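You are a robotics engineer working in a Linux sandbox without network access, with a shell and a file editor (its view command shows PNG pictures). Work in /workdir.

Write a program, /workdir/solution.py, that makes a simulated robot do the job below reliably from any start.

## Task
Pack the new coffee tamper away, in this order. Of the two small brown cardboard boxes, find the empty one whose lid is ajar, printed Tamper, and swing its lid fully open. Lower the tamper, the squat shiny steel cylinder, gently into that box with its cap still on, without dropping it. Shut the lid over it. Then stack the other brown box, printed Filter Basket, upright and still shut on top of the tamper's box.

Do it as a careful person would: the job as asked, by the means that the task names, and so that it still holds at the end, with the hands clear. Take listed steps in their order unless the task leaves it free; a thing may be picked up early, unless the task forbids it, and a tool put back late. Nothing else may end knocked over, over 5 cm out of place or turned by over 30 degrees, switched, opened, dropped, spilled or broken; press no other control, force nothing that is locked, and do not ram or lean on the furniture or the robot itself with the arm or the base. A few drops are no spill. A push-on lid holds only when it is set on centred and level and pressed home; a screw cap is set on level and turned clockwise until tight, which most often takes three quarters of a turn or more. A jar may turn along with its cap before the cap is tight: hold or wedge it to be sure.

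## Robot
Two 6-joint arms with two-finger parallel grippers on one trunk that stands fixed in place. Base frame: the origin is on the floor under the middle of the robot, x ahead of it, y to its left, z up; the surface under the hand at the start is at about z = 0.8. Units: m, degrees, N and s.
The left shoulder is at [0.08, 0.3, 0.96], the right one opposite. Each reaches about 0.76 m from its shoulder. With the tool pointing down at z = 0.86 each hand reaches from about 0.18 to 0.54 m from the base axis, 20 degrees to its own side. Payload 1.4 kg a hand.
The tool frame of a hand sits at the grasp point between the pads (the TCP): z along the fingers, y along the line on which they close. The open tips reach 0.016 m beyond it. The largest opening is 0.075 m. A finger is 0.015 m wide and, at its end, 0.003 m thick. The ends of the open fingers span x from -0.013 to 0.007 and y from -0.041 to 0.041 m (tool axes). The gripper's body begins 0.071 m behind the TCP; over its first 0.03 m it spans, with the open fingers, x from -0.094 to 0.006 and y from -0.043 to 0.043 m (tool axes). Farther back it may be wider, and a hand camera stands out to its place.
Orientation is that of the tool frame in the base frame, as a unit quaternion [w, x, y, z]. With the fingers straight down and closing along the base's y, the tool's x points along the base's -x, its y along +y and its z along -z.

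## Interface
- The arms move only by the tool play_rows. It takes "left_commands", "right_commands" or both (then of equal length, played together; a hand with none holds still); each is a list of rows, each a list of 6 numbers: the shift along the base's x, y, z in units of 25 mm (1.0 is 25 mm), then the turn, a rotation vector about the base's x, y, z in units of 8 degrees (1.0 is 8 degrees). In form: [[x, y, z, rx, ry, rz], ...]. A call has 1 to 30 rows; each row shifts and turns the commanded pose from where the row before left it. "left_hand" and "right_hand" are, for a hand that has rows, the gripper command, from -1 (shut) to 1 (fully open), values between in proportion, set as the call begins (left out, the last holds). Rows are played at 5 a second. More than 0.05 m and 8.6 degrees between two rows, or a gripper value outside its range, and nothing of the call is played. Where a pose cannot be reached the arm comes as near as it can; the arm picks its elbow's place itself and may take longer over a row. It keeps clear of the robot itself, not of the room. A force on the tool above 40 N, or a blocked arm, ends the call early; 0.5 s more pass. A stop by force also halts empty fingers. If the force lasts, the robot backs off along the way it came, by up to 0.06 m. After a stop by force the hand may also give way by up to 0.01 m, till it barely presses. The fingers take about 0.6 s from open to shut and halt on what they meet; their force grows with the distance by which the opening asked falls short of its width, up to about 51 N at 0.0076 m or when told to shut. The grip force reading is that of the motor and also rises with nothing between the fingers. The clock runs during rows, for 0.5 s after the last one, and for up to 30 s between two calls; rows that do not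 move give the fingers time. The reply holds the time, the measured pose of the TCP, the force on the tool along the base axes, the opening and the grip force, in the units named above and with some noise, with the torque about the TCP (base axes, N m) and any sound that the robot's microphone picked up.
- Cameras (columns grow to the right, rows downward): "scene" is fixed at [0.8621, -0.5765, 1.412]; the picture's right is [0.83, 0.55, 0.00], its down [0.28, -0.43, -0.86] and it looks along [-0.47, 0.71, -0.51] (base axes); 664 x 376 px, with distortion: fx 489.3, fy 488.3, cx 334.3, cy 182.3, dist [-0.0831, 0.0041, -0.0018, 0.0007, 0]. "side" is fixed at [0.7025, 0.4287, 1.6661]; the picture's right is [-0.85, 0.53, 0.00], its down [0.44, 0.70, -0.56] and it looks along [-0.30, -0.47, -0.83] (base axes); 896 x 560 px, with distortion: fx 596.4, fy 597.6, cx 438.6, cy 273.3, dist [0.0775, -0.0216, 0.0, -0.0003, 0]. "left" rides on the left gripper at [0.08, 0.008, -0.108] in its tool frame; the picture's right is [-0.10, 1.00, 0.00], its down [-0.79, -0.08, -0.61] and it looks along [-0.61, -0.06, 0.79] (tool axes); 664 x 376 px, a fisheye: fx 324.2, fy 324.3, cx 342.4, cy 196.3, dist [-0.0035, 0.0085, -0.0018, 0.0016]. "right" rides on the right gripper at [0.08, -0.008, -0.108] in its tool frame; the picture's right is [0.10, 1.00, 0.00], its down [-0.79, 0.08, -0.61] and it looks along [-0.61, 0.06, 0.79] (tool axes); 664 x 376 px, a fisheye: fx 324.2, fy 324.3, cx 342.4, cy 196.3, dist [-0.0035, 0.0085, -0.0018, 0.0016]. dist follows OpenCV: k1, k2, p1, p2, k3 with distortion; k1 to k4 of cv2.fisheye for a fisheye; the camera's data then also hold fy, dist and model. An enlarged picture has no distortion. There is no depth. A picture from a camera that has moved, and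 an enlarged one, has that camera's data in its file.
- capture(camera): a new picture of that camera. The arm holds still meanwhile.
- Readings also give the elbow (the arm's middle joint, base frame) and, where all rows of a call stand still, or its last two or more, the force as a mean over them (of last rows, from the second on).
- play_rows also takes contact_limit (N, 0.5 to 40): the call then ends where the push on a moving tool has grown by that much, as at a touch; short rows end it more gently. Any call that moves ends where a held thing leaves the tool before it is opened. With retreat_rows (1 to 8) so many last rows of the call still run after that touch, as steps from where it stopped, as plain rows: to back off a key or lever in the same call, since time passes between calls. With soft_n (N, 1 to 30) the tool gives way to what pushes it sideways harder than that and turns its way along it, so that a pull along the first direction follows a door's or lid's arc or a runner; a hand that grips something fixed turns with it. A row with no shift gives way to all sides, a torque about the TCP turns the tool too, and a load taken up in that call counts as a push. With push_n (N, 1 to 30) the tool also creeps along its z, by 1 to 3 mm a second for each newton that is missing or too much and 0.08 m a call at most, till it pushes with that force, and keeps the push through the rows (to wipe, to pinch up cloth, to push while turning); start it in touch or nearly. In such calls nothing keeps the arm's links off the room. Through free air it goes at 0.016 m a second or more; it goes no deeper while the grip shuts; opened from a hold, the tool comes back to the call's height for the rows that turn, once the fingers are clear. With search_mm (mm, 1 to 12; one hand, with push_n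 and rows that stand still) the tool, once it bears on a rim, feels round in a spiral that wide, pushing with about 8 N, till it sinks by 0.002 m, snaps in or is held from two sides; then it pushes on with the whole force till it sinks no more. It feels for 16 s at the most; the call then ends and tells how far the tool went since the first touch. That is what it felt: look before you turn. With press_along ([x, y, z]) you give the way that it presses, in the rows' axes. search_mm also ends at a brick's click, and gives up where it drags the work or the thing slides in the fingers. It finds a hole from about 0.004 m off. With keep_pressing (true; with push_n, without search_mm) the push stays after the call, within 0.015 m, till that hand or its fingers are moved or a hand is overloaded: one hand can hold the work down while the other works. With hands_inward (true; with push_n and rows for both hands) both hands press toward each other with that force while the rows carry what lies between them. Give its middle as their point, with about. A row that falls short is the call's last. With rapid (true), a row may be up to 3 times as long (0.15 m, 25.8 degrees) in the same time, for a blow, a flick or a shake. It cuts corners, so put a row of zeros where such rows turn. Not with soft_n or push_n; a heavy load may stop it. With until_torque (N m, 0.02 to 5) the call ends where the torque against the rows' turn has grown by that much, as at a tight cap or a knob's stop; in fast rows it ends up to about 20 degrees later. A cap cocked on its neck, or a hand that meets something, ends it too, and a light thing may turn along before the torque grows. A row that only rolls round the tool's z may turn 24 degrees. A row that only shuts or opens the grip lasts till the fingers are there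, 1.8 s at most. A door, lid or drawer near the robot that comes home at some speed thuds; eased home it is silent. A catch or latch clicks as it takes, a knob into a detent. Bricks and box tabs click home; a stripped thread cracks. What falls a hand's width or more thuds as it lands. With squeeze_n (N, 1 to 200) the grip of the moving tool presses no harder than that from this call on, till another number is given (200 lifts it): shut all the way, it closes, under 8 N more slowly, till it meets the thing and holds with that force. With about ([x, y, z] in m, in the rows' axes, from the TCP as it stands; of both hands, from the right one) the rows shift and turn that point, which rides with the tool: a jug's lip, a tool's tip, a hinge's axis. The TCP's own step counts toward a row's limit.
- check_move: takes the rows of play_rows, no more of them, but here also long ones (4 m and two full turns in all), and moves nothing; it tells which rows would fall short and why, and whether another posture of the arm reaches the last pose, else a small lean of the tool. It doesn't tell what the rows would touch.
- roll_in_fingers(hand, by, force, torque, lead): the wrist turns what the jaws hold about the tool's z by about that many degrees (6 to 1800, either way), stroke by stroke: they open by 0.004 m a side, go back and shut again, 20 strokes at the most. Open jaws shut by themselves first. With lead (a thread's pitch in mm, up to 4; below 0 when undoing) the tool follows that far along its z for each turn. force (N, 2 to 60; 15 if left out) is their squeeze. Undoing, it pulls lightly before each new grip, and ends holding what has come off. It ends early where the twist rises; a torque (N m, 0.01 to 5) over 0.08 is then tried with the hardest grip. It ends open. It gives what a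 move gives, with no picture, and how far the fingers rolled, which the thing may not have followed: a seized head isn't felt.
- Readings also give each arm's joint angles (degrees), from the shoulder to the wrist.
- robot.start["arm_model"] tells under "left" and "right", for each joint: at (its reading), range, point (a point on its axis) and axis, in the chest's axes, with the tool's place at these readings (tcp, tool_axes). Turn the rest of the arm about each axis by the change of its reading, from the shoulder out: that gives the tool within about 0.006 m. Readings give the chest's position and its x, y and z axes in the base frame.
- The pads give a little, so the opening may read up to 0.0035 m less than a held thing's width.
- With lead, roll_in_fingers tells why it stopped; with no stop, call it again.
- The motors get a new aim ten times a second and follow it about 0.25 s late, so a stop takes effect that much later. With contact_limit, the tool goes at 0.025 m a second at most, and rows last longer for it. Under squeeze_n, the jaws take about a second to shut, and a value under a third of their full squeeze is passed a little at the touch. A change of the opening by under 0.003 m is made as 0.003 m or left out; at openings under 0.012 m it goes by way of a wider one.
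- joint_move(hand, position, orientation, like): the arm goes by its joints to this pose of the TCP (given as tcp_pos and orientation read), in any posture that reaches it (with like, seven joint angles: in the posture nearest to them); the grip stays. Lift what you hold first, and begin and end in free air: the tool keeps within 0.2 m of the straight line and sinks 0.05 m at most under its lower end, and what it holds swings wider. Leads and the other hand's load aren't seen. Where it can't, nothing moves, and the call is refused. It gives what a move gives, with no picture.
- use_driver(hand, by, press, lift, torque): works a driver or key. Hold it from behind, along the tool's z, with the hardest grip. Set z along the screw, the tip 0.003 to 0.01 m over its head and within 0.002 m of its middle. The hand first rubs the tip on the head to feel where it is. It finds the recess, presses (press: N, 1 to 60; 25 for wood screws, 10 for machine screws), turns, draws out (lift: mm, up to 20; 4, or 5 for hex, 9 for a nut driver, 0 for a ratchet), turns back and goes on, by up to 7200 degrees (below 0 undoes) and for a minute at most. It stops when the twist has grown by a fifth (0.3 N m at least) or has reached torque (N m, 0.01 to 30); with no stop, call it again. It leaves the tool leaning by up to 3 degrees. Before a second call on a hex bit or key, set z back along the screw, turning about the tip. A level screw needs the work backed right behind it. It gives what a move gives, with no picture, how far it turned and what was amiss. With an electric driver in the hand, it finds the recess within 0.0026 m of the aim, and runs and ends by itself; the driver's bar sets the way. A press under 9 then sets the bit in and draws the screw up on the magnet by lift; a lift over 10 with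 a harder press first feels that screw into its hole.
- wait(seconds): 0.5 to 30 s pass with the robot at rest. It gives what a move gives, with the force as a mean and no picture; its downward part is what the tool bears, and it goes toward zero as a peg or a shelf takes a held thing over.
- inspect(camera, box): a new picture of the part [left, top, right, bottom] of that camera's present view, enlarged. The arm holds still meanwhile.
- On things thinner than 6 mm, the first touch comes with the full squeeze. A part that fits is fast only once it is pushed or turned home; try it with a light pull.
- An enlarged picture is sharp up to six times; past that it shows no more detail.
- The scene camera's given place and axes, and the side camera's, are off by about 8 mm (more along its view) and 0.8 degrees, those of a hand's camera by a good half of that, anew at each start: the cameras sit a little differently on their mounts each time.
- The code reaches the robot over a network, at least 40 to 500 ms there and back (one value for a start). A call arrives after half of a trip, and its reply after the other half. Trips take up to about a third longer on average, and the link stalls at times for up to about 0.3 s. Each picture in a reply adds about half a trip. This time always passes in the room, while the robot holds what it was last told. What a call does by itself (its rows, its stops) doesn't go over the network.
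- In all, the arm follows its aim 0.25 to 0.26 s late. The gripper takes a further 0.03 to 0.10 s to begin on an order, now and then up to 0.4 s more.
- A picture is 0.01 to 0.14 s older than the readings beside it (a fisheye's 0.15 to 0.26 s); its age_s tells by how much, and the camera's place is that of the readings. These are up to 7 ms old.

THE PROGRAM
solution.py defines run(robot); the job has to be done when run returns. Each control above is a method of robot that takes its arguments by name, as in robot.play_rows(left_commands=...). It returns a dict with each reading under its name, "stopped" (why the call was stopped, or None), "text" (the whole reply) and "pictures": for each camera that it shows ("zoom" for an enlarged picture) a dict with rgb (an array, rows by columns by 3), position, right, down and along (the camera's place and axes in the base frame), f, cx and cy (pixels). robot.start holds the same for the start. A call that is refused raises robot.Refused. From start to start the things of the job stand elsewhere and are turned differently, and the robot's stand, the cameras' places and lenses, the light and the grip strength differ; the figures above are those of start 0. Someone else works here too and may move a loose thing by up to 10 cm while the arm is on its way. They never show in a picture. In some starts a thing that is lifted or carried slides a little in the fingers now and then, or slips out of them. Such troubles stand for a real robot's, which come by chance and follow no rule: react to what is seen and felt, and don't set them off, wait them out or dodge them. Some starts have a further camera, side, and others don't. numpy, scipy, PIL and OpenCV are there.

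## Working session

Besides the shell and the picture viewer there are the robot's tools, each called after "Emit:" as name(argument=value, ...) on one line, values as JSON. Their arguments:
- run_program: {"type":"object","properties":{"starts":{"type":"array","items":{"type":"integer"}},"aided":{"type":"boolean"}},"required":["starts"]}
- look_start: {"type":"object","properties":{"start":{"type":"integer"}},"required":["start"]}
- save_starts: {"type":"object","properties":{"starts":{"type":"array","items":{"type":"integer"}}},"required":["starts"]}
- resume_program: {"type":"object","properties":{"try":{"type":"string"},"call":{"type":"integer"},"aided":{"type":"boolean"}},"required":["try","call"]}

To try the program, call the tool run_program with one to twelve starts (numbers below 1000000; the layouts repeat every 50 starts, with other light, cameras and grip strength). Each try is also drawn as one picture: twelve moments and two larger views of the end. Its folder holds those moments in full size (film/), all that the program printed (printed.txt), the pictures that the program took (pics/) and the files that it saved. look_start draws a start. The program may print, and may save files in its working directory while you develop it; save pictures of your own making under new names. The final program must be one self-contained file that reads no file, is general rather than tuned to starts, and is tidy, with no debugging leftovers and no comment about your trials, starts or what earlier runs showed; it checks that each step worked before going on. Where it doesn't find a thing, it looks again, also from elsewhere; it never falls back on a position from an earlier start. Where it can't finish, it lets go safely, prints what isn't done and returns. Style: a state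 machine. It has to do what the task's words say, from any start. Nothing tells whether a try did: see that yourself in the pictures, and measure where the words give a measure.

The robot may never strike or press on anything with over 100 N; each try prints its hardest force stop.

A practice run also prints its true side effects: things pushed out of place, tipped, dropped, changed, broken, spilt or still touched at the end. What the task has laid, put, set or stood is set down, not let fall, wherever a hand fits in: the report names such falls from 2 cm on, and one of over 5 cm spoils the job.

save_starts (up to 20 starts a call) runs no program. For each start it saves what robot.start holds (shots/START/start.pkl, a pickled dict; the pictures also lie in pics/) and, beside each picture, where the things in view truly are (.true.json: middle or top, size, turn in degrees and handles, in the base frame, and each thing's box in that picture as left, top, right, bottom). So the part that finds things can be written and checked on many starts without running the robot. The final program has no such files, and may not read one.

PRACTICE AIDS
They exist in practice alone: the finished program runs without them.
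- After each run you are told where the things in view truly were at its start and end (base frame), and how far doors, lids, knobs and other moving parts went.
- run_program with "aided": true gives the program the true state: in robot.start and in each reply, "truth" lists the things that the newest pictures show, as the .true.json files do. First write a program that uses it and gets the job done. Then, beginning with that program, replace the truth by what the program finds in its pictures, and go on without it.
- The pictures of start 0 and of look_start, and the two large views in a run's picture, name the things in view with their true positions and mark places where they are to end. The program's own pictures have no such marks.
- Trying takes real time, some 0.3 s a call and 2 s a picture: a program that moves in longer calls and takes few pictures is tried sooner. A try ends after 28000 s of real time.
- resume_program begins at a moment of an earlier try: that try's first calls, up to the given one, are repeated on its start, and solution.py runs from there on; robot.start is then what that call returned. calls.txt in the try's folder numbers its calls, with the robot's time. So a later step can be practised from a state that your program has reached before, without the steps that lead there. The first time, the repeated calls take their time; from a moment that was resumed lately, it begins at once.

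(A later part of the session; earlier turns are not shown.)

```bash
cd /workdir && cat src/arm.py src/dev.py
```

```text
# ---------------------------------------------------------------- the hand's shape (tool axes, metres)

MAX_OPENING = 0.075
TIP = np.array([-0.001, 0.0, 0.016])
FINGER_OUTLINE = np.array([[-43.4, 1.9, -27.0], [-7.8, 0.4, 15.7], [5.5, 0.2, 16.0], [5.5, 3.0, 16.1],
                           [6.2, 7.4, -11.6], [7.0, 23.7, -52.9]]) / 1000
FINGER_SECTIONS = np.array([[16, -7.8, 5.5, 3.0], [-11.6, -31, 6.2, 11.0], [-27, -44, 6.5, 15.5],
                            [-53, -85, 7, 24], [-68, -94, 7, 25]]) / 1000     # z, least x, most x, thickness
HAND_BLOCKS = [block_points([-0.094, -0.045, -0.092], [0.006, 0.045, -0.068], 4),
               block_points([-0.072, -0.028, -0.19], [-0.016, 0.028, -0.092]),
               np.linspace([-0.015, 0, -0.12], [0.07, 0, -0.12], 6),
               block_points([0.068, -0.018, -0.132], [0.095, 0.018, -0.104])]    # body, wrist, stalk, camera
LINK_RADIUS = 0.045


def finger_points(opening, side, heights):
    """Points round one finger at the given tool z."""
    low, high, thick = (np.interp(-heights, -FINGER_SECTIONS[:, 0], FINGER_SECTIONS[:, i]) for i in (1, 2, 3))
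    return np.array([[x, side * (opening / 2 + y), z] for z, a, b, t in zip(heights, low, high, thick)
                     for x in np.linspace(a, b, 2 + int((b - a) / 0.015)) for y in (0, t)])


@lru_cache(64)
def hand_shape(opening):
    """Points on the hand, and the room that each needs."""
    heights = np.r_[0.016:-0.03:-0.007, -0.04:-0.07:-0.014]
    fingers = np.vstack([finger_points(opening, side, heights) for side in (1, -1)])
    rest = np.vstack(HAND_BLOCKS)
    return np.vstack([fingers, rest]), np.r_[np.where(fingers[:, 2] > -0.03, -0.002, 0.002), np.full(len(rest), 0.008)]


def pointing(heading, tilt):
    """Tool orientation leaning from straight down toward a heading, the fingers closing across it."""
    return about_z(heading) @ rotvec([0, -tilt, 0]) @ np.diag([-1.0, 1, -1])


def drawn_back(pose, by):
    """The tool pose drawn back along the fingers and a little upward."""
    p, R = pose
    return p + min(0.3 * by, 0.01) * UP - by * R[:, 2], R


def raised(pose, by):
    return pose[0] + by * UP, pose[1]


def eased(rows):
    """Fractions of a way, in steps that grow and shrink gently."""
    steps = np.r_[0.3, 0.7, np.ones(rows - 2), 0.7, 0.3] if rows > 2 else np.ones(rows)
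    return np.cumsum(steps) / steps.sum()


def straight(start, end, speed):
    """One pose a row along the line between two poses; speed in metres a second."""
    shift, turn = end[0] - start[0], turn_between(start[1], end[1])
    rows = math.ceil(max(np.linalg.norm(shift) / (0.2 * speed), np.linalg.norm(turn) / 0.09, 0.5))
    return [(start[0] + s * shift, rotvec(s * turn) @ start[1]) for s in eased(rows)]


# ---------------------------------------------------------------- arms

class Setback(Exception):
    """A step did not go as it should."""


class Kinematics:
    """Forward and inverse kinematics from the robot's own arm model."""

    def __init__(self, model, chest):
        used = [i for i, axis in enumerate(model["axis"]) if np.linalg.norm(axis) > 0.5]
        self.rest = np.radians(model["at"])[used]
        self.limits = np.radians(model["range"])[used].T
        self.points = np.array(model["point"])[used] + chest
        self.axes = unit(np.array(model["axis"])[used])
        self.tcp = np.array(model["tcp"]) + chest
        self.tool = Rot.from_matrix(np.array(model["tool_axes"]).T).as_matrix()
        P, A = self.points, self.axes
        wrist = P[5] + A[5] * ((P[4] - P[5]) @ A[5])
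        self.base = P[0]
        self.wrist = (wrist - self.tcp) @ self.tool
        self.shoulder = np.hypot(*(P[1] - P[0])[:2]), P[1, 2]
        self.links = [np.linalg.norm(d) for d in (P[2] - P[1], P[3] - P[2], wrist - P[3])]
        self.zero = self._angles(self.tcp, self.tool)[0]
        self.signs = np.array([np.sign((self._angles(*self.forward(self.rest + 0.05 * e)[:2])[0] - self.zero) @ e)
                               for e in np.eye(6)])

    def forward(self, q):
        """Tool position and orientation, and a point on each joint's axis with its direction."""
        R, t, points, axes = np.eye(3), np.zeros(3), [], []
        for axis, point, angle in zip(self.axes, self.points, q - self.rest):
            points.append(R @ point + t)
            axes.append(R @ axis)
            turn = rotvec(axis * angle)
            t, R = t + R @ (point - turn @ point), R @ turn
        return R @ self.tcp + t, R @ self.tool, np.array(points), np.array(axes)

    def _angles(self, p, R):
        upper, fore, drop = self.links
        x, y, z = p + R @ self.wrist - [self.base[0], self.base[1], self.shoulder[1]]
        heading = math.atan2(y, x)
        out = np.array([math.cos(heading), math.sin(heading), 0])
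        across = np.array([-out[1], out[0], 0])
        pitch = math.atan2(R[2, 2], R[:, 2] @ out)
        r, z = math.hypot(x, y) - self.shoulder[0] - drop * math.cos(pitch), z - drop * math.sin(pitch)
        spare = upper + fore - math.hypot(r, z)
        span = upper + fore - max(spare, 0.003)
        bend = math.acos(max((span ** 2 - upper ** 2 - fore ** 2) / (2 * upper * fore), -1))
        lift = math.atan2(z, r) + math.atan2(fore * math.sin(bend), upper + fore * math.cos(bend))
        swing = math.asin(min(max(R[:, 2] @ across, -1), 1))
        roll = math.atan2(R[:, 0] @ across, R[:, 1] @ across)
        return np.array([heading, lift, bend, wrap(pitch - lift + bend), swing, roll]), spare

    def inverse(self, p, R):
        """The nearest joint angles, and the room left to the limits (radians; below 0 is out of reach)."""
        angles, spare = self._angles(p, R)
        q = self.rest + self.signs * wrap(angles - self.zero)
        room = min((q - self.limits[0]).min(), (self.limits[1] - q).min(), (spare - 0.003) * 10)
        return np.clip(q, self.limits[0] + 0.02, self.limits[1] - 0.02), room


class Arm:
    """One arm with its hand and camera. Its commands make up for the joints' give and friction."""

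    STIFFNESS = np.array([80.0, 80, 80, 10, 10, 10])
    FRICTION = np.radians([0.18, 0.55, 0.28, 0.27, 0.24, 0.24])
    SCATTER = np.radians([0.07, 0.08, 0.16, 0.16, 0.12, 0.1])

    def __init__(self, robot, side, readings):
        self.robot, self.side, self.readings = robot, side, readings
        self.kin = Kinematics(readings["arm_model"][side], np.array(readings["chest position"]))
        self.mount = np.zeros(6)
        self.load, self.drag, self.target = 0.0, np.zeros(6), self.pose
        self.outward = np.sign(self.kin.base[1])
        self.rest = self.lookout(0.1, 0.21, 0.99, 25)

    def lookout(self, heading, distance, z, tilt):
        """A tool pose high over the table; the heading counts away from the other arm, the tilt is in degrees."""
        R = about_z(heading * self.outward)
        return np.r_[(self.kin.base + distance * R[:, 0])[:2], z], R @ pointing(0, np.radians(tilt))

    def aside(self):
        """The present tool pose, swung away from the middle of the table and drawn in if it is far out."""
        p, R = self.pose
        heading = 0.25 * self.outward
        place = self.kin.base + min(self.distance_to(p), 0.48) * about_z(heading)[:, 0]
        return np.r_[place[:2], p[2]], about_z(heading - self.heading_to(p)) @ R

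    @property
    def resting(self):
        return np.linalg.norm(self.pose[0] - self.rest[0]) < 0.03

    @property
    def pose(self):
        orientation = np.roll(self.readings[f"{self.side}_orientation"], -1)
        return np.array(self.readings[f"{self.side}_tcp_pos"]), Rot.from_quat(orientation).as_matrix()

    @property
    def opening(self):
        return self.readings[f"{self.side}_opening"]

    @property
    def lag(self):
        """From where the tool is to where it was sent."""
        return self.target[0] - self.pose[0]

    def heading_to(self, point):
        return math.atan2(point[1] - self.kin.base[1], point[0] - self.kin.base[0])

    def distance_to(self, point):
        return np.linalg.norm((point - self.kin.base)[..., :2], axis=-1)

    def joints(self, pose):
        return self.kin.forward(self.kin.inverse(*pose)[0])[2]

    def shape(self, pose, opening):
        """Points on the hand and along the forearm at this pose, and the room that each needs."""
        points, room = hand_shape(round(opening, 3))
        joints = self.joints(pose)
        links = np.vstack([np.linspace(joints[2], joints[3], 6), joints[4]])
        return np.vstack([pose[0] + points @ pose[1].T, links]), np.r_[room, np.full(len(links), LINK_RADIUS)]

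    # ---- moving

    def _command(self, q):
        """The pose to command so that the joints come to rest at q."""
        p, _, points, axes = self.kin.forward(q)
        torque = (axes * np.cross(p - points, self.load * UP)).sum(1)
        q = np.clip(q + torque / self.STIFFNESS + self.drag * self.FRICTION, *self.kin.limits)
        return self.kin.forward(q)[:2]

    def play(self, poses, start=None, load=None, opening=None, hold=1, **options):
        """Goes through the poses, one a row, taking up or giving off a load (N) in the first six."""
        q = self.kin.inverse(*(start or self.pose))[0]
        p0, R0 = self._command(q)
        rows = []
        loads = np.interp(range(len(poses)), [-1, 5], [self.load, self.load if load is None else load])
        for pose, self.load in zip(poses, loads):
            q, before = self.kin.inverse(*pose)[0], q
            self.drag = np.clip(self.drag + (q - before) / 0.0015, -1, 1)
            p, R = self._command(q)
            row = np.r_[(p - p0) / 0.025, np.degrees(turn_between(R0, R)) / 8]
            parts = 1 + int(max(np.linalg.norm(row[:3]) / 1.9, np.linalg.norm(row[3:]) / 1.05))
            rows += [(row / parts).tolist()] * parts
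            p0, R0, self.target = p, R, pose
        rows += [[0.0] * 6] * hold
        if opening is not None:
            options[f"{self.side}_hand"] = float(np.clip(2 * opening / MAX_OPENING - 1, -1, 1))
        for first in range(0, len(rows), 30):
            reply = self.robot.play_rows(**{f"{self.side}_commands": rows[first:first + 30]}, **options)
            self.readings.update(reply)
            if reply["stopped"]:
                self.load, self.drag, self.target = 0.0, np.zeros(6), self.pose
                raise Setback(f"the {self.side} arm {reply['stopped']}")

    def line(self, pose, speed=0.08, **options):
        self.play(straight(self.pose, pose, speed), **options)

    def trim(self):
        """A small step toward the target by as few joints as will do, as each joint that moves adds scatter."""
        target, q = self.target, self.kin.inverse(*self.pose)[0]
        p, _, points, axes = self.kin.forward(q)
        J, steps = np.cross(axes, p - points).T, []
        for used in itertools.product((0, 1), repeat=6):
            if 1 <= sum(used) <= 3:
                step = used * np.linalg.lstsq(np.vstack([J * used, 0.05 * np.eye(6)]), np.r_[self.lag, np.zeros(6)], rcond=None)[0]
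                scatter = used * self.SCATTER * np.where(step * self.drag < 0, 1.5, 1) + 0.2 * abs(step)
                steps.append((np.sum((J @ step - self.lag) ** 2) + np.sum((J * scatter) ** 2) + np.sum((0.1 * step) ** 2), step))
        self.play([self.kin.forward(q + 0.85 * min(steps, key=lambda s: s[0])[1])[:2]], hold=2)
        self.target = target

    def reach(self, pose, speed, tolerance):
        """Goes to the pose and takes up what the joints leave of the way, till the tolerance's length of it is 1."""
        if np.linalg.norm(pose[0] - self.pose[0]) > 0.005 or np.linalg.norm(turn_between(self.pose[1], pose[1])) > 0.02:
            self.line(pose, speed)
        self.target = pose
        for count in range(6):
            if np.linalg.norm(self.lag) > (0.008 if count > 1 else 0.016):
                self.relax()
                raise Setback(f"something is in the way of the {self.side} hand")
            if np.linalg.norm(self.lag @ tolerance) < 1:
                break
            self.trim()

    def relax(self, load=None):
        """Stops pressing on whatever keeps the tool from its target."""
        self.play([(self.target[0] - s * self.lag, self.target[1]) for s in eased(4)], start=self.target, load=load)

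    def swing(self, pose, speed):
        """Poses from here to a pose along which every joint turns evenly, so all are within reach."""
        q0, q1 = self.kin.inverse(*self.pose)[0], self.kin.inverse(*pose)[0]
        rows = max(np.linalg.norm(pose[0] - self.pose[0]) / (0.2 * speed), abs(q1 - q0).max() / (0.7 * speed), 1)
        return [self.kin.forward(q0 + s * (q1 - q0))[:2] for s in np.r_[0, eased(math.ceil(rows))]]

    def set_fingers(self, opening, force=200):
        self.play([], opening=opening, hold=7 if opening == 0 else 4, squeeze_n=force)

    # ---- seeing

    def picture(self):
        return self.robot.capture(camera=self.side)["pictures"][self.side]

    def look(self):
        view, (p, R) = View(self.picture(), self.mount), self.pose
        for side in (1, -1):
            for top, bottom in zip(FINGER_SECTIONS[:, 0], FINGER_SECTIONS[1:, 0]):
                view.block(p + finger_points(self.opening, side, np.linspace(top, bottom, 3)) @ R.T)
        view.block(p + block_points([-0.094, -0.07, -0.075], [0.007, 0.07, -0.064], 6) @ R.T)
        return view

    def mask(self, view):
        """Marks what this arm hides in another camera's view."""
        (p, R), joints = self.pose, self.joints(self.pose)
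        ball = 0.05 * unit(block_points([-1] * 3, [1] * 3, 4))
        for a, b in zip(joints, joints[1:]):
            view.block(np.vstack([a + ball, b + ball]))
        fingers = [finger_points(self.opening, side, FINGER_SECTIONS[:, 0]) for side in (1, -1)]
        for part in HAND_BLOCKS + fingers:
            view.block(p + part @ R.T, round(0.015 * view.scale(p)))

    def calibrate(self):
        """Finds how the camera really sits on the hand from the open fingers' outline."""
        parts = [segment(*(FINGER_OUTLINE[i:i + 2] + [0, self.opening / 2, 0]) * [1, side, 1], 0.003, 0.001)
                 for side in (1, -1) for i in range(len(FINGER_OUTLINE) - 1)]
        pic, (p, R) = self.picture(), self.pose
        P, T = (np.vstack(x) @ R.T for x in zip(*parts))
        P, feat = P + p, features(pic["rgb"], 0.8)
        sigma = np.array([0.0027, 0.0027, 0.005, 0.004, 0.004, 0.005])
        results = []
        for shift in block_points([-0.004, -0.004, -0.007], [0.004, 0.004, 0.007]):
            x = np.r_[shift, 0, 0, 0]
            for reach in (8, 5, 3, 2):
                uv, n = View(pic, x).normals(P, T)
                offset, strength = find_edges(feat, uv, n, reach, np.full(len(P), STEP))
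                A = np.array([((View(pic, x + 1e-5 * e).pixels(P) - uv) * n).sum(1) / 1e-5 for e in np.eye(6)]).T
                trust, dx = strength / (strength + 0.05), np.zeros(6)
                for _ in range(5):
                    w = 2 * trust / (1 + ((offset - A @ dx) / (0.25 * reach)) ** 2)
                    dx = np.linalg.solve(A.T @ (w[:, None] * A) + np.diag(sigma ** -2), A.T @ (w * offset) - x / sigma ** 2)
                x = x + dx
            results.append((w.mean() / 2, x))
        support, self.mount = max(results, key=lambda r: r[0])
        return support


# ===== DEV
import pickle, io, contextlib, traceback, time
TN = {'tamper': 'coffee tamper'}
class Rec:
    def __init__(s, robot):
        s.r = robot; s.start = robot.start; s.Refused = robot.Refused; s.log = []; s.truth = {}; s.n = 0; s.npic = 0
        s.see(robot.start); s.state = {k: v for k, v in robot.start.items() if k != 'pictures'}
    def see(s, r):
        s.fresh = {t['name'] for t in r.get('truth', [])}
        for t in r.get('truth', []): s.truth[t['name']] = t
    def __getattr__(s, name):
        def f(**k):
            r = getattr(s.r, name)(**k); s.see(r); s.n += 1
            s.state.update({a: b for a, b in r.items() if a != 'pictures'})
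            s.log.append((name, k, {a: b for a, b in s.state.items() if a != 'arm_model'}, {c: {a: b for a, b in p.items() if a != 'rgb'} for c, p in r['pictures'].items()}))
            if name == 'play_rows':
                h = 'left' if 'left_commands' in k else 'right'
                extra = [l[:170] for l in r['text'].split('\n') if not l.startswith(('left_', 'right_', 'chest', 't:', 'truth', 'stops so')) and 'joints allow' not in l and l.strip()]
                a = JOB.arms[h == 'right']; lag = (a.target[0] - np.array(r[h + '_tcp_pos'])) * 1000
                print('    #%d t%.0f %s n%d' % (s.n, r['t'], h[0], len(k[h + '_commands'])), r[h + '_tcp_pos'], 'lag', lag.round(1), 'F', r[h + '_ft_force'], 'op', r[h + '_opening'], r[h + '_finger_force'], s.brief(), *(['!!', extra] if extra else []))
            return r
        return f
    def brief(s):
        T = s.truth
        if not T: return ''
        f = lambda n: '%s/%s' % ([round(x * 1000) for x in T[n]['centre']], T[n]['tilt']) if n in s.fresh else '-'
        return '| B%s L%s %s' % (f('tamper box'), T.get('tamper box lid', {}).get('now'), f('basket box' if JOB.packed else 'coffee tamper'))
    def pose(s, name):
        t = s.truth.get(TN.get(name, name))
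        if not t or t['name'] not in s.fresh: return None
        if name == 'tamper': return Pose(np.array(t['centre']) - [0, 0, .040])
        return Pose(np.array(t['centre']) - [0, 0, t['size'][2] / 2], about_z(np.radians(t['yaw'] + 90)), np.radians(s.truth.get(name + ' lid', {}).get('now', 0)))
def overlay(v, m, p, size=300, rad=0.085, text=''):
    c = v.pixels(p.at([0, 0, 0.055])); r = rad * v.scale(p.at([0, 0, 0.055])); S = size / 2 / r
    M = np.array([[S, 0, size / 2 - S * c[0]], [0, S, size / 2 - S * c[1]]])
    im = (255 * (v.rgb[:, :, ::-1] / 255.) ** 0.75).astype(np.uint8); im[v.blocked > 0] = im[v.blocked > 0] * 0.75 + np.array([50, 0, 0])
    im = cv2.warpAffine(im, M, (size, size), flags=cv2.INTER_LINEAR)
    P, T, k, vis = m.outline(p.local(v.p), p.lid)
    for u in v.pixels(p.at(P[vis])): cv2.circle(im, tuple((np.clip(u @ M[:, :2].T + M[:, 2], -999, 999) * 4).round().astype(int)), 4, (0, 255, 0), -1, cv2.LINE_AA, 2)
    cv2.putText(im, text + ' m%.2f s%.2f v%.2f' % (p.merit, p.support, p.seen), (3, 14), 0, 0.45, (255, 255, 255), 1)
    return im
SHOTS = []; FITS = []; DEPTH = [0]
def desc(p):
    return '%s yaw %.1f tilt %s lid %.1f m%.2f s%.2f l%.2f v%.2f' % ((p.p * 1000).round(1), np.degrees(p.yaw), np.degrees(p.R[:2, 2]).round(1), np.degrees(p.lid), p.merit, p.support, p.lid_support, p.seen)
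def traced(fn):
    def g(view, model, *a):
        DEPTH[0] += 1; pose = fn(view, model, *a); DEPTH[0] -= 1
        if not DEPTH[0]:
            name = next(t.name for t in JOB.table.things if t.model is model); tp = REC.pose(name)
            err = ' ERR %s y%.1f l%.1f' % (((pose.upright().p - tp.p) * 1000).round(1), np.degrees(wrap(pose.yaw - tp.yaw, np.pi / 2)) * (name != 'tamper'), np.degrees(pose.lid - tp.lid)) if tp else ''
            print('  f%d #%d %s %s' % (len(SHOTS), REC.n, fn.__name__[:3], name), desc(pose) + err)
            SHOTS.append(overlay(view, model, pose, text='f%d' % len(SHOTS)))
            FITS.append(dict(n=REC.n, name=name, fn=fn.__name__, p=pose.p, R=pose.R, lid=pose.lid, merit=pose.merit, cam=(view.p, view.R), blocked=np.packbits(view.blocked), shape=view.blocked.shape, truth=dict(REC.truth)))
        return pose
    return g
fit = traced(fit); recognise = traced(recognise)
def stated(name):
    fn = getattr(Job, name)
    def g(self):
        print('==', name.upper(), '#%d' % REC.n); return fn(self)
    setattr(Job, name, g)
for _s in State:
    if _s is not State.DONE: stated(_s.name.lower())
_mp = MovePlanner.plan
def _plan(self, *a):
    m = _mp(self, *a)
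    print('  plan', m and (m.arm.side, round(np.degrees(m.way[1])), m.way[2], round(np.degrees(m.heading)), 'cost %.1f' % m.cost, m.place and m.place.p.round(3).tolist(), 'turn', round(np.degrees(m.turn)))); return m
MovePlanner.plan = _plan
_ps = plan_stroke
def plan_stroke(*a):
    k = _ps(*a)
    print('  plan', k and (k.arm.side, 'tilt %.0f' % np.degrees(np.arccos(-k.R[2, 2])), 'over %.0f' % np.degrees(k.overhang), k.opening)); return k
_pn = plan_nudge
def plan_nudge(*a):
    k = _pn(*a)
    print('  plan nudge', k and (k.arm.side, 'tilt %.0f' % np.degrees(np.arccos(-k.start[1][2, 2])), 'turn %.0f' % np.degrees(k.turn))); return k
def run(robot):
    global REC, JOB
    REC = Rec(robot); t0 = time.process_time()
    with open('out.txt', 'w') as f, contextlib.redirect_stdout(f):
        try:
            JOB = Job(REC); JOB.run()
        except Exception: traceback.print_exc(file=f)
        print('cpu %.0f' % (time.process_time() - t0), 'mounts', [(a.mount * 1000).round(1).tolist() for a in JOB.arms])
    pickle.dump((REC.log, {k: v for k, v in robot.start.items() if k != 'pictures'}), open('log.pkl', 'wb'))
    pickle.dump(FITS, open('fits.pkl', 'wb'))
    for i, im in enumerate(SHOTS): cv2.imwrite('fit_%03d.jpg' % i, im)
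```

```bash
cd /workdir && cat src/plan.py
```

```text
# ---------------------------------------------------------------- what stands on the table

class Thing:
    """A thing of the job: its model, how it is held, and where it was last seen."""

    def __init__(self, name, model, width=0.0, force=0.0, weight=0.0, holds=()):
        self.name, self.model, self.pose = name, model, None
        self.width, self.force, self.weight, self.holds = width, force, weight, holds


class Table:
    """The things of the job, and how high everything else on the table may be."""

    SPACE = GRID + np.arange(0, 0.111, 0.01)[:, None, None, None] * UP

    def __init__(self, things):
        self.things = things
        self.forget()

    def forget(self):
        self.empty, self.taken = np.zeros((2,) + self.SPACE.shape[:3], bool)
        self.clutter = np.zeros(GRID.shape[:2])

    def carve(self, view, within=2.0):
        """Space is empty where a camera sees bare table through it; what stays taken may be filled."""
        bare = cv2.morphologyEx(view.bare.astype(np.uint8), cv2.MORPH_CLOSE, disc(1))
        bare, shown = view.sample(cv2.erode(bare, disc(2)) > 0, self.SPACE)
        shown &= np.linalg.norm(GRID - view.p, axis=-1) < within
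        self.empty |= shown & bare
        known = [thing for thing in self.things if thing.pose]
        for thing in known:
            view = view.without([thing.pose.at(thing.model.hull(thing.pose.lid))], round(0.02 * view.scale(thing.pose.p)))
        self.taken |= shown & ~bare & view.sample(view.bare, self.SPACE)[1]
        self.clutter = 0.01 * np.cumprod(self.taken & ~self.empty, 0).sum(0)
        for thing in known:
            self.clutter[np.linalg.norm((GRID - thing.pose.p)[..., :2], axis=-1) < 0.055] = 0
        front_edge = np.argmax(self.empty[0].sum(1) > 2 * (self.clutter > 0).sum(1) + 10)
        self.clutter[:front_edge + 4] = 0

    def sight(self, view, thing, prior, sigma):
        """Fits a thing in a view, leaving out what other things hide of it."""
        def depth(points):
            return np.linalg.norm(points.mean(0) - view.p)
        screens = [other.pose.at(points) for other in self.things if other.pose and other is not thing
                   for points in other.model.screens(other.pose.lid)]
        middle = prior.at([[0, 0, thing.model.height / 2]])
        return fit(view.without([s for s in screens if depth(s) < depth(middle) - 0.005]), thing.model, prior, sigma)

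    def gaps(self, points, room, skip=()):
        """The least spare room of the points (..., n, 3) to the table top and the things on it."""
        flat = points.reshape(-1, 3)
        distances = [thing.model.distance(thing.pose.local(flat), thing.pose.lid) for thing in self.things
                     if thing.pose and thing not in skip]
        return (np.min(distances + [flat[:, 2] - TABLE_Z], 0).reshape(points.shape[:-1]) - room).min(-1)

    def crowding(self, points, room):
        """How deep the points (..., n, 3) reach into space that other things may fill."""
        cell = ((points - GRID[0, 0])[..., :2] / CELL).round().astype(int)
        i, j = (np.clip(cell[..., k], 0, self.clutter.shape[k] - 1) for k in (0, 1))
        return np.maximum(self.clutter[i, j] - (points[..., 2] - room - TABLE_Z), 0).max(-1)

    def free_places(self):
        """Places of bare table with room around them, and the radius of that room."""
        free = self.empty[0].astype(np.uint8)
        for thing in self.things:
            if thing.pose:
                cells = (thing.pose.at(thing.model.hull(thing.pose.lid)) - GRID[0, 0])[:, [1, 0]] / CELL
                cv2.fillConvexPoly(free, cv2.convexHull(cells.round().astype(np.int32)), 0)
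        room = cv2.distanceTransform(np.pad(free, 1), cv2.DIST_L2, 5)[1:-1, 1:-1] * CELL
        coarse = np.s_[::8, ::8]
        wanted = (room[coarse] > 0.055) & WORK_AREA[coarse]
        return GRID[coarse][wanted], room[coarse][wanted]

    def cost(self, arm, poses, opening, near):
        """How awkward these tool poses are; infinite if one is out of reach or collides.
        near pairs the things that the hand may come close to with their poses, or with None if it may touch them."""
        solved = [arm.kin.inverse(*pose) for pose in poses]
        reach = min(room for _, room in solved)
        if reach < 0.02:
            return np.inf
        shapes = [arm.shape(pose, opening) for pose in poses]
        points, room = np.array([points for points, _ in shapes]), shapes[0][1]
        for thing, pose in near:
            if pose and (thing.model.distance(pose.local(points.reshape(-1, 3)), pose.lid) < np.tile(room, len(poses))).any():
                return np.inf
        gap = self.gaps(points, room, [thing for thing, _ in near]).min()
        if gap < 0:
            return np.inf
        swing, roll = abs(solved[0][0] - arm.kin.rest)[4:]
        return ((0.1 / reach) ** 2 + (max(0.025 - gap, 0) / 0.012) ** 2 + self.crowding(points, room).max() / 0.02
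                + 0.3 * swing ** 2 + 0.1 * roll ** 2)

    def route(self, arm, goal, load=None):
        """Poses to the goal that pass over what stands between; load is (thing, points in the tool's frame)."""
        speed = 0.1 if load else 0.15
        path = arm.swing(goal, speed)
        lifts, needed = np.arange(0, 0.2, 0.01), []
        for p, R in path:
            points, room = arm.shape((p, R), MAX_OPENING)
            if load:
                points, room = np.vstack([points, p + load[1] @ R.T]), np.r_[room, np.zeros(len(load[1]))]
            points = points + lifts[:, None, None] * UP
            clear = self.gaps(points, room, load[:1] if load else ()) > 0.022
            needed.append(lifts[np.argmax(clear & (self.crowding(points, room + 0.01) == 0)) if clear[-1] else -1])
        along = np.arange(len(path)) * 0.2 * speed
        lifts = (np.array(needed) - 0.7 * np.maximum(abs(along - along[:, None]) - 0.03, 0)).max(1)
        path = [raised(pose, lift) for pose, lift in zip(path, lifts)]
        return straight(arm.pose, path[0], 0.6 * speed) + path[1:] + straight(path[-1], goal, 0.6 * speed)


# ---------------------------------------------------------------- planning a move of a thing

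FAR, NEAR = 0.088, 0.035       # how far the hand stands back for its first and its second look
RELEASE = 0.0025               # how far the fingers open inside the box
TILTS = np.radians(np.r_[-18:40:6, 40:62:3, 63:73:2])


def grasp(heading, tilt, hold):
    """The tool's pose in a thing's frame; hold is the fingertips' (height, shift along the heading)."""
    R = pointing(heading, tilt)
    ahead = hold[1] + 0.009 * math.sin(tilt)
    tip = np.array([ahead * math.cos(heading), ahead * math.sin(heading), hold[0] + 0.0066 * abs(math.sin(tilt))])
    return tip - R @ TIP, R


class Move:
    """A way to hold a thing (arm, tilt, hold) and the heading of the grasp; then how far the thing is to be turned
    against its seat, which is a free place on the table, or None for the tamper's box."""

    def __init__(self, cost, way, heading, turn, place):
        self.cost, self.way, self.heading, self.turn, self.place = cost, way, heading, turn, place
        self.arm, self.opening = way[0], MAX_OPENING

    def entry(self, lid):
        return grasp(self.heading, *self.way[1:])

    def hover(self, model, lid):
        """Just above the thing: from here a finger that misses lands on its top and doesn't push it away."""
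        return raised(self.entry(lid), model.height + 0.007 - self.way[2][0])


class MovePlanner:
    """Finds how to bring a thing into or onto the box, if need be by way of a free place nearer by."""

    def __init__(self, table, arms, thing, box):
        self.table, self.arms, self.thing, self.box = table, arms, thing, box
        self.into = isinstance(thing.model, Tamper)
        self.ways = [(arm, tilt, hold) for arm in arms for tilt in TILTS for hold in thing.holds]

    def best_heading(self, way, pose, headings, lift, opening, near=()):
        """The least cost and its heading; headings maps each to a cost of its own."""
        arm, tilt, hold = way
        results = []
        for heading, extra in headings.items():
            tool = pose.tool(grasp(heading, tilt, hold))
            poses = [tool, raised(tool, lift), drawn_back(tool, FAR)]
            results.append((extra + self.table.cost(arm, poses, opening, [(self.thing, pose), *near]), heading))
        return min(results, default=(np.inf, 0.0))

    def on_table(self, way, pose):
        if self.into:
            headings = way[0].heading_to(pose.p) - pose.yaw + np.radians([0, -12, 12, -24, 24])
        else:
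            headings = np.radians([0, 90, 180, 270])
        return self.best_heading(way, pose, dict.fromkeys(headings, way[2][2]), 0.035, MAX_OPENING)

    def at_box(self, way):
        _, tilt, hold = way
        box, model = self.box.pose.standing(), self.box.model
        pose = Pose(box.at(model.seat(self.into)), box.R)
        if not self.into:
            headings = dict.fromkeys(np.radians([0, 90, 180, 270]), 0.0)
            return self.best_heading(way, pose, headings, 0.03, MAX_OPENING, [(self.box, box)])
        if hold[0] < Tamper.shoulder or tilt > np.radians(45):
            return np.inf, 0.0
        room = {heading: self.finger_room(grasp(heading, tilt, hold)) for heading in np.radians(range(0, 360, 45))}
        headings = {heading: (max(0.002 - spare, 0) / 0.0012) ** 2 + ((tilt - 0.25) / 0.35) ** 2
                    for heading, spare in room.items() if spare > 0}
        return self.best_heading(way, pose, headings, 0.08, self.thing.width, [(self.box, box)])

    def finger_room(self, tool):
        """The room between the box's walls and the fingers as they let go of the tamper in it."""
        model, heights = self.box.model, np.arange(0.016, -0.012, -0.001)
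        fingers = np.vstack([finger_points(self.thing.width + RELEASE, side, heights) for side in (1, -1)])
        x, y, z = (model.seat(True) + tool[0] + fingers @ tool[1].T).T
        return np.minimum(model.a - abs(x), model.b - abs(y))[z < model.height].min() - model.WALL

    def plan(self, begun=None, direct=True):
        """The best move, or None; begun is a move whose grasp is already made."""
        start = self.thing.pose.standing()
        picks = {begun.way: (0.0, begun.heading)} if begun else {way: self.on_table(way, start) for way in self.ways}
        ends = {way: self.at_box(way) for way in self.ways}
        moves = [self.move(way, picks[way], ends[way], None) for way in picks if direct]
        first, second = (sorted(costs, key=lambda way: costs[way][0])[:4] for costs in (picks, ends))
        if np.isfinite(picks[first[0]][0] + ends[second[0]][0]):
            moves += self.by_way_of_table(first, second, picks, ends)
        return min((move for move in moves if move), key=lambda move: move.cost, default=None)

    @staticmethod
    def move(way, pick, end, place, extra=0.0):
        cost = pick[0] + end[0] + extra + 0.3 * way[0].resting
        if np.isfinite(cost):
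            return Move(cost, way, pick[1], end[1] - pick[1], place)

    def by_way_of_table(self, first, second, picks, ends):
        """Moves to a free place from which the thing can be taken anew and brought to the box."""
        spots, rooms = self.table.free_places()
        detour = np.linalg.norm(spots - self.thing.pose.p, axis=1) + np.linalg.norm(spots - self.box.pose.p, axis=1)
        extra = 1.0 + detour + np.maximum(0.1 - rooms, 0) / 0.04
        stretch = np.maximum(first[0][0].distance_to(spots), second[0][0].distance_to(spots))
        for i in np.argsort(extra + 20 * np.maximum(stretch - 0.48, 0))[:8]:
            for yaw in np.radians([0] if self.into else [0, 30, 60]):
                place = Pose(spots[i], about_z(yaw))
                onward = min(self.on_table(way, place)[0] + ends[way][0] for way in second)
                for way in first:
                    yield self.move(way, picks[way], self.on_table(way, place), place, extra[i] + onward - way[2][2])


# ---------------------------------------------------------------- planning a push that turns a far box

SKEW_LEFT = np.radians(14)      # turning a box further than this pushes it off more than it gains


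def skew(arm, pose):
    """How far a box's nearest face is turned away from facing the arm."""
    return wrap(pose.yaw - arm.heading_to(pose.p), np.pi / 2)


class Nudge:
    """Tool poses, in a box's frame, of a push near its nearest corner that turns a face toward the arm."""

    opening = 0.0

    def __init__(self, arm, thing, tilt):
        heading, off = arm.heading_to(thing.pose.p) - thing.pose.yaw, skew(arm, thing.pose)
        side = np.sign(off)
        self.arm, self.turn = arm, side * SKEW_LEFT - off
        touch = about_z(heading + off) @ [-thing.model.a - 0.004, side * (thing.model.b - 0.009), 0.026]
        way = about_z(heading + off + self.turn / 2 + 0.45 * side)[:, 0]
        R = pointing(heading, tilt)
        self.start, self.end = ((touch + by * way - R @ TIP, R) for by in (-0.008, 0.09 * abs(self.turn)))

    def entry(self, lid):
        return self.start

    def hover(self, model, lid):
        return drawn_back(self.start, NEAR)


def plan_nudge(table, arms, thing):
    """The easiest push for the nearer arm, or None."""
    arm, box = min(arms, key=lambda arm: arm.distance_to(thing.pose.p)), thing.pose.standing()

    def cost(nudge):
        poses = [drawn_back(nudge.start, FAR), nudge.start]
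        return max(table.cost(arm, [box.tool(pose) for pose in poses], 0.0, [(thing, box)]),
                   table.cost(arm, [box.tool(nudge.end)], 0.0, [(thing, None)]))

    if abs(skew(arm, box)) < SKEW_LEFT + 0.1:
        return None
    nudge = min((Nudge(arm, thing, tilt) for tilt in np.radians(range(44, 64, 2))), key=cost)
    return nudge if np.isfinite(cost(nudge)) else None


# ---------------------------------------------------------------- planning a stroke that swings the lid

class Stroke:
    """Tool poses, in the box's frame, at which a finger just touches the lid to open it or to shut it."""

    def __init__(self, box, arm, R, opening, opens):
        self.box, self.arm, self.R, self.opening, self.opens = box, arm, R, opening, opens
        self.push = np.array([-1.0 if opens else 1.0, 0, 0])
        sides = [1, -1] if opening == 0 else [-np.sign(R[:, 1] @ self.push)]
        finger = np.vstack([finger_points(opening, side, np.array([0.016, -0.0116, -0.02])) for side in sides]) @ R.T
        outline = np.stack([finger @ self.push, finger[:, 2]], 1)
        outline = outline[ConvexHull(outline).vertices]
        outline = np.roll(outline, -outline[:, 1].argmin(), 0)
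        self.front, self.heights = outline[:outline[:, 1].argmax() + 1].T
        self.corner = self.heights[(self.front - 1.5 * self.heights).argmax()]
        self.middle = (R @ (TIP + [0, np.mean(sides) * opening / 2, 0]))[1]
        rise = np.diff(np.interp(self.corner + np.array([0.002, 0.018]), self.heights, self.front))[0]
        self.overhang = math.atan2(rise, 0.016)

    def at(self, lid, back=0.0):
        """The finger rises faster than the edge that it pushes, so that friction helps and the box stays down."""
        fold, edge = self.box.lid_edges(lid)
        degrees = np.degrees(lid)
        if self.opens:
            z = edge[2] - np.interp(degrees, [44, 100, 115, 150], [0.022, 0.007, 0.007, 0.012]) - self.corner
            z = max(z, self.box.height + 0.005 - self.heights[0])
        else:
            z = fold[2] - np.interp(degrees, [0, 40, 90, 150], [0, 0.008, 0.012, 0.02])
            z -= np.interp(degrees, [30, 80], [self.heights[0], self.corner])
        section = np.vstack([np.linspace(self.box.hinge, fold, 128), np.linspace(fold, edge, 20)])
        front = np.interp(section[:, 2] - z, self.heights, self.front, left=-1.0)
        return self.push * (min((section @ self.push - front).min(), 0.2) - back) + [0, -self.middle, z], self.R

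    def angles(self, lid):
        end = np.radians(156 if self.opens else 6)
        return np.linspace(lid, end, 2 + int(abs(end - lid) / 0.06))

    def entry(self, lid):
        pose = self.at(max(lid, 0.1), 0.006 * min(lid, 1.0))
        return pose if self.opens else raised(pose, 0.006 * max(math.cos(lid), 0))

    def hover(self, model, lid):
        return drawn_back(self.entry(lid), NEAR)


def plan_stroke(table, arms, thing, opens):
    """The stroke that pushes the lid most squarely and leaves the arm the most room."""
    box, options = thing.pose.standing(), []
    for arm in arms:
        for lean, tilt, turn in itertools.product(np.radians([0, -35, 35]), np.radians(range(-10, 70, 8)), (0, 1, 2, 3)):
            heading = arm.heading_to(box.p) - box.yaw + lean
            R = about_z(heading) @ rotvec([0, -tilt, 0]) @ about_z(turn * np.pi / 2 - heading) @ pointing(0, 0)
            if arm.kin.inverse(box.at([0, 0, 0.1]), box.R @ R)[1] < -0.3:
                continue
            for opening in (0.0, MAX_OPENING)[:1 + turn % 2]:
                stroke = Stroke(thing.model, arm, R, opening, opens)
                cost = (max(stroke.overhang + 0.1, 0) / 0.25) ** 2 + (max(-0.4 - stroke.overhang, 0) / 0.25) ** 2
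                cost += (tilt / 0.9) ** 2 + 0.3 * (turn % 2 == 0) + 0.3 * arm.resting
                options.append((cost, len(options), stroke))
    best, least = None, np.inf
    for cost, _, stroke in sorted(options):
        if cost > least:
            break
        lids = stroke.angles(box.lid)
        moments = [(lid, [stroke.at(lid)]) for lid in np.linspace(lids[0], lids[-1], 7)]
        moments += [(lid, [drawn_back(stroke.entry(lid), by) for by in (0, 0.02, FAR)]) for lid in (lids[0], lids[-1])]
        worst = 0.0
        for lid, poses in moments:
            near = [(thing, Pose(box.p, box.R, lid))]
            worst = max(worst, table.cost(stroke.arm, [box.tool(pose) for pose in poses], stroke.opening, near))
            if cost + worst >= least:
                break
        else:
            best, least = stroke, cost + worst
    return best
```

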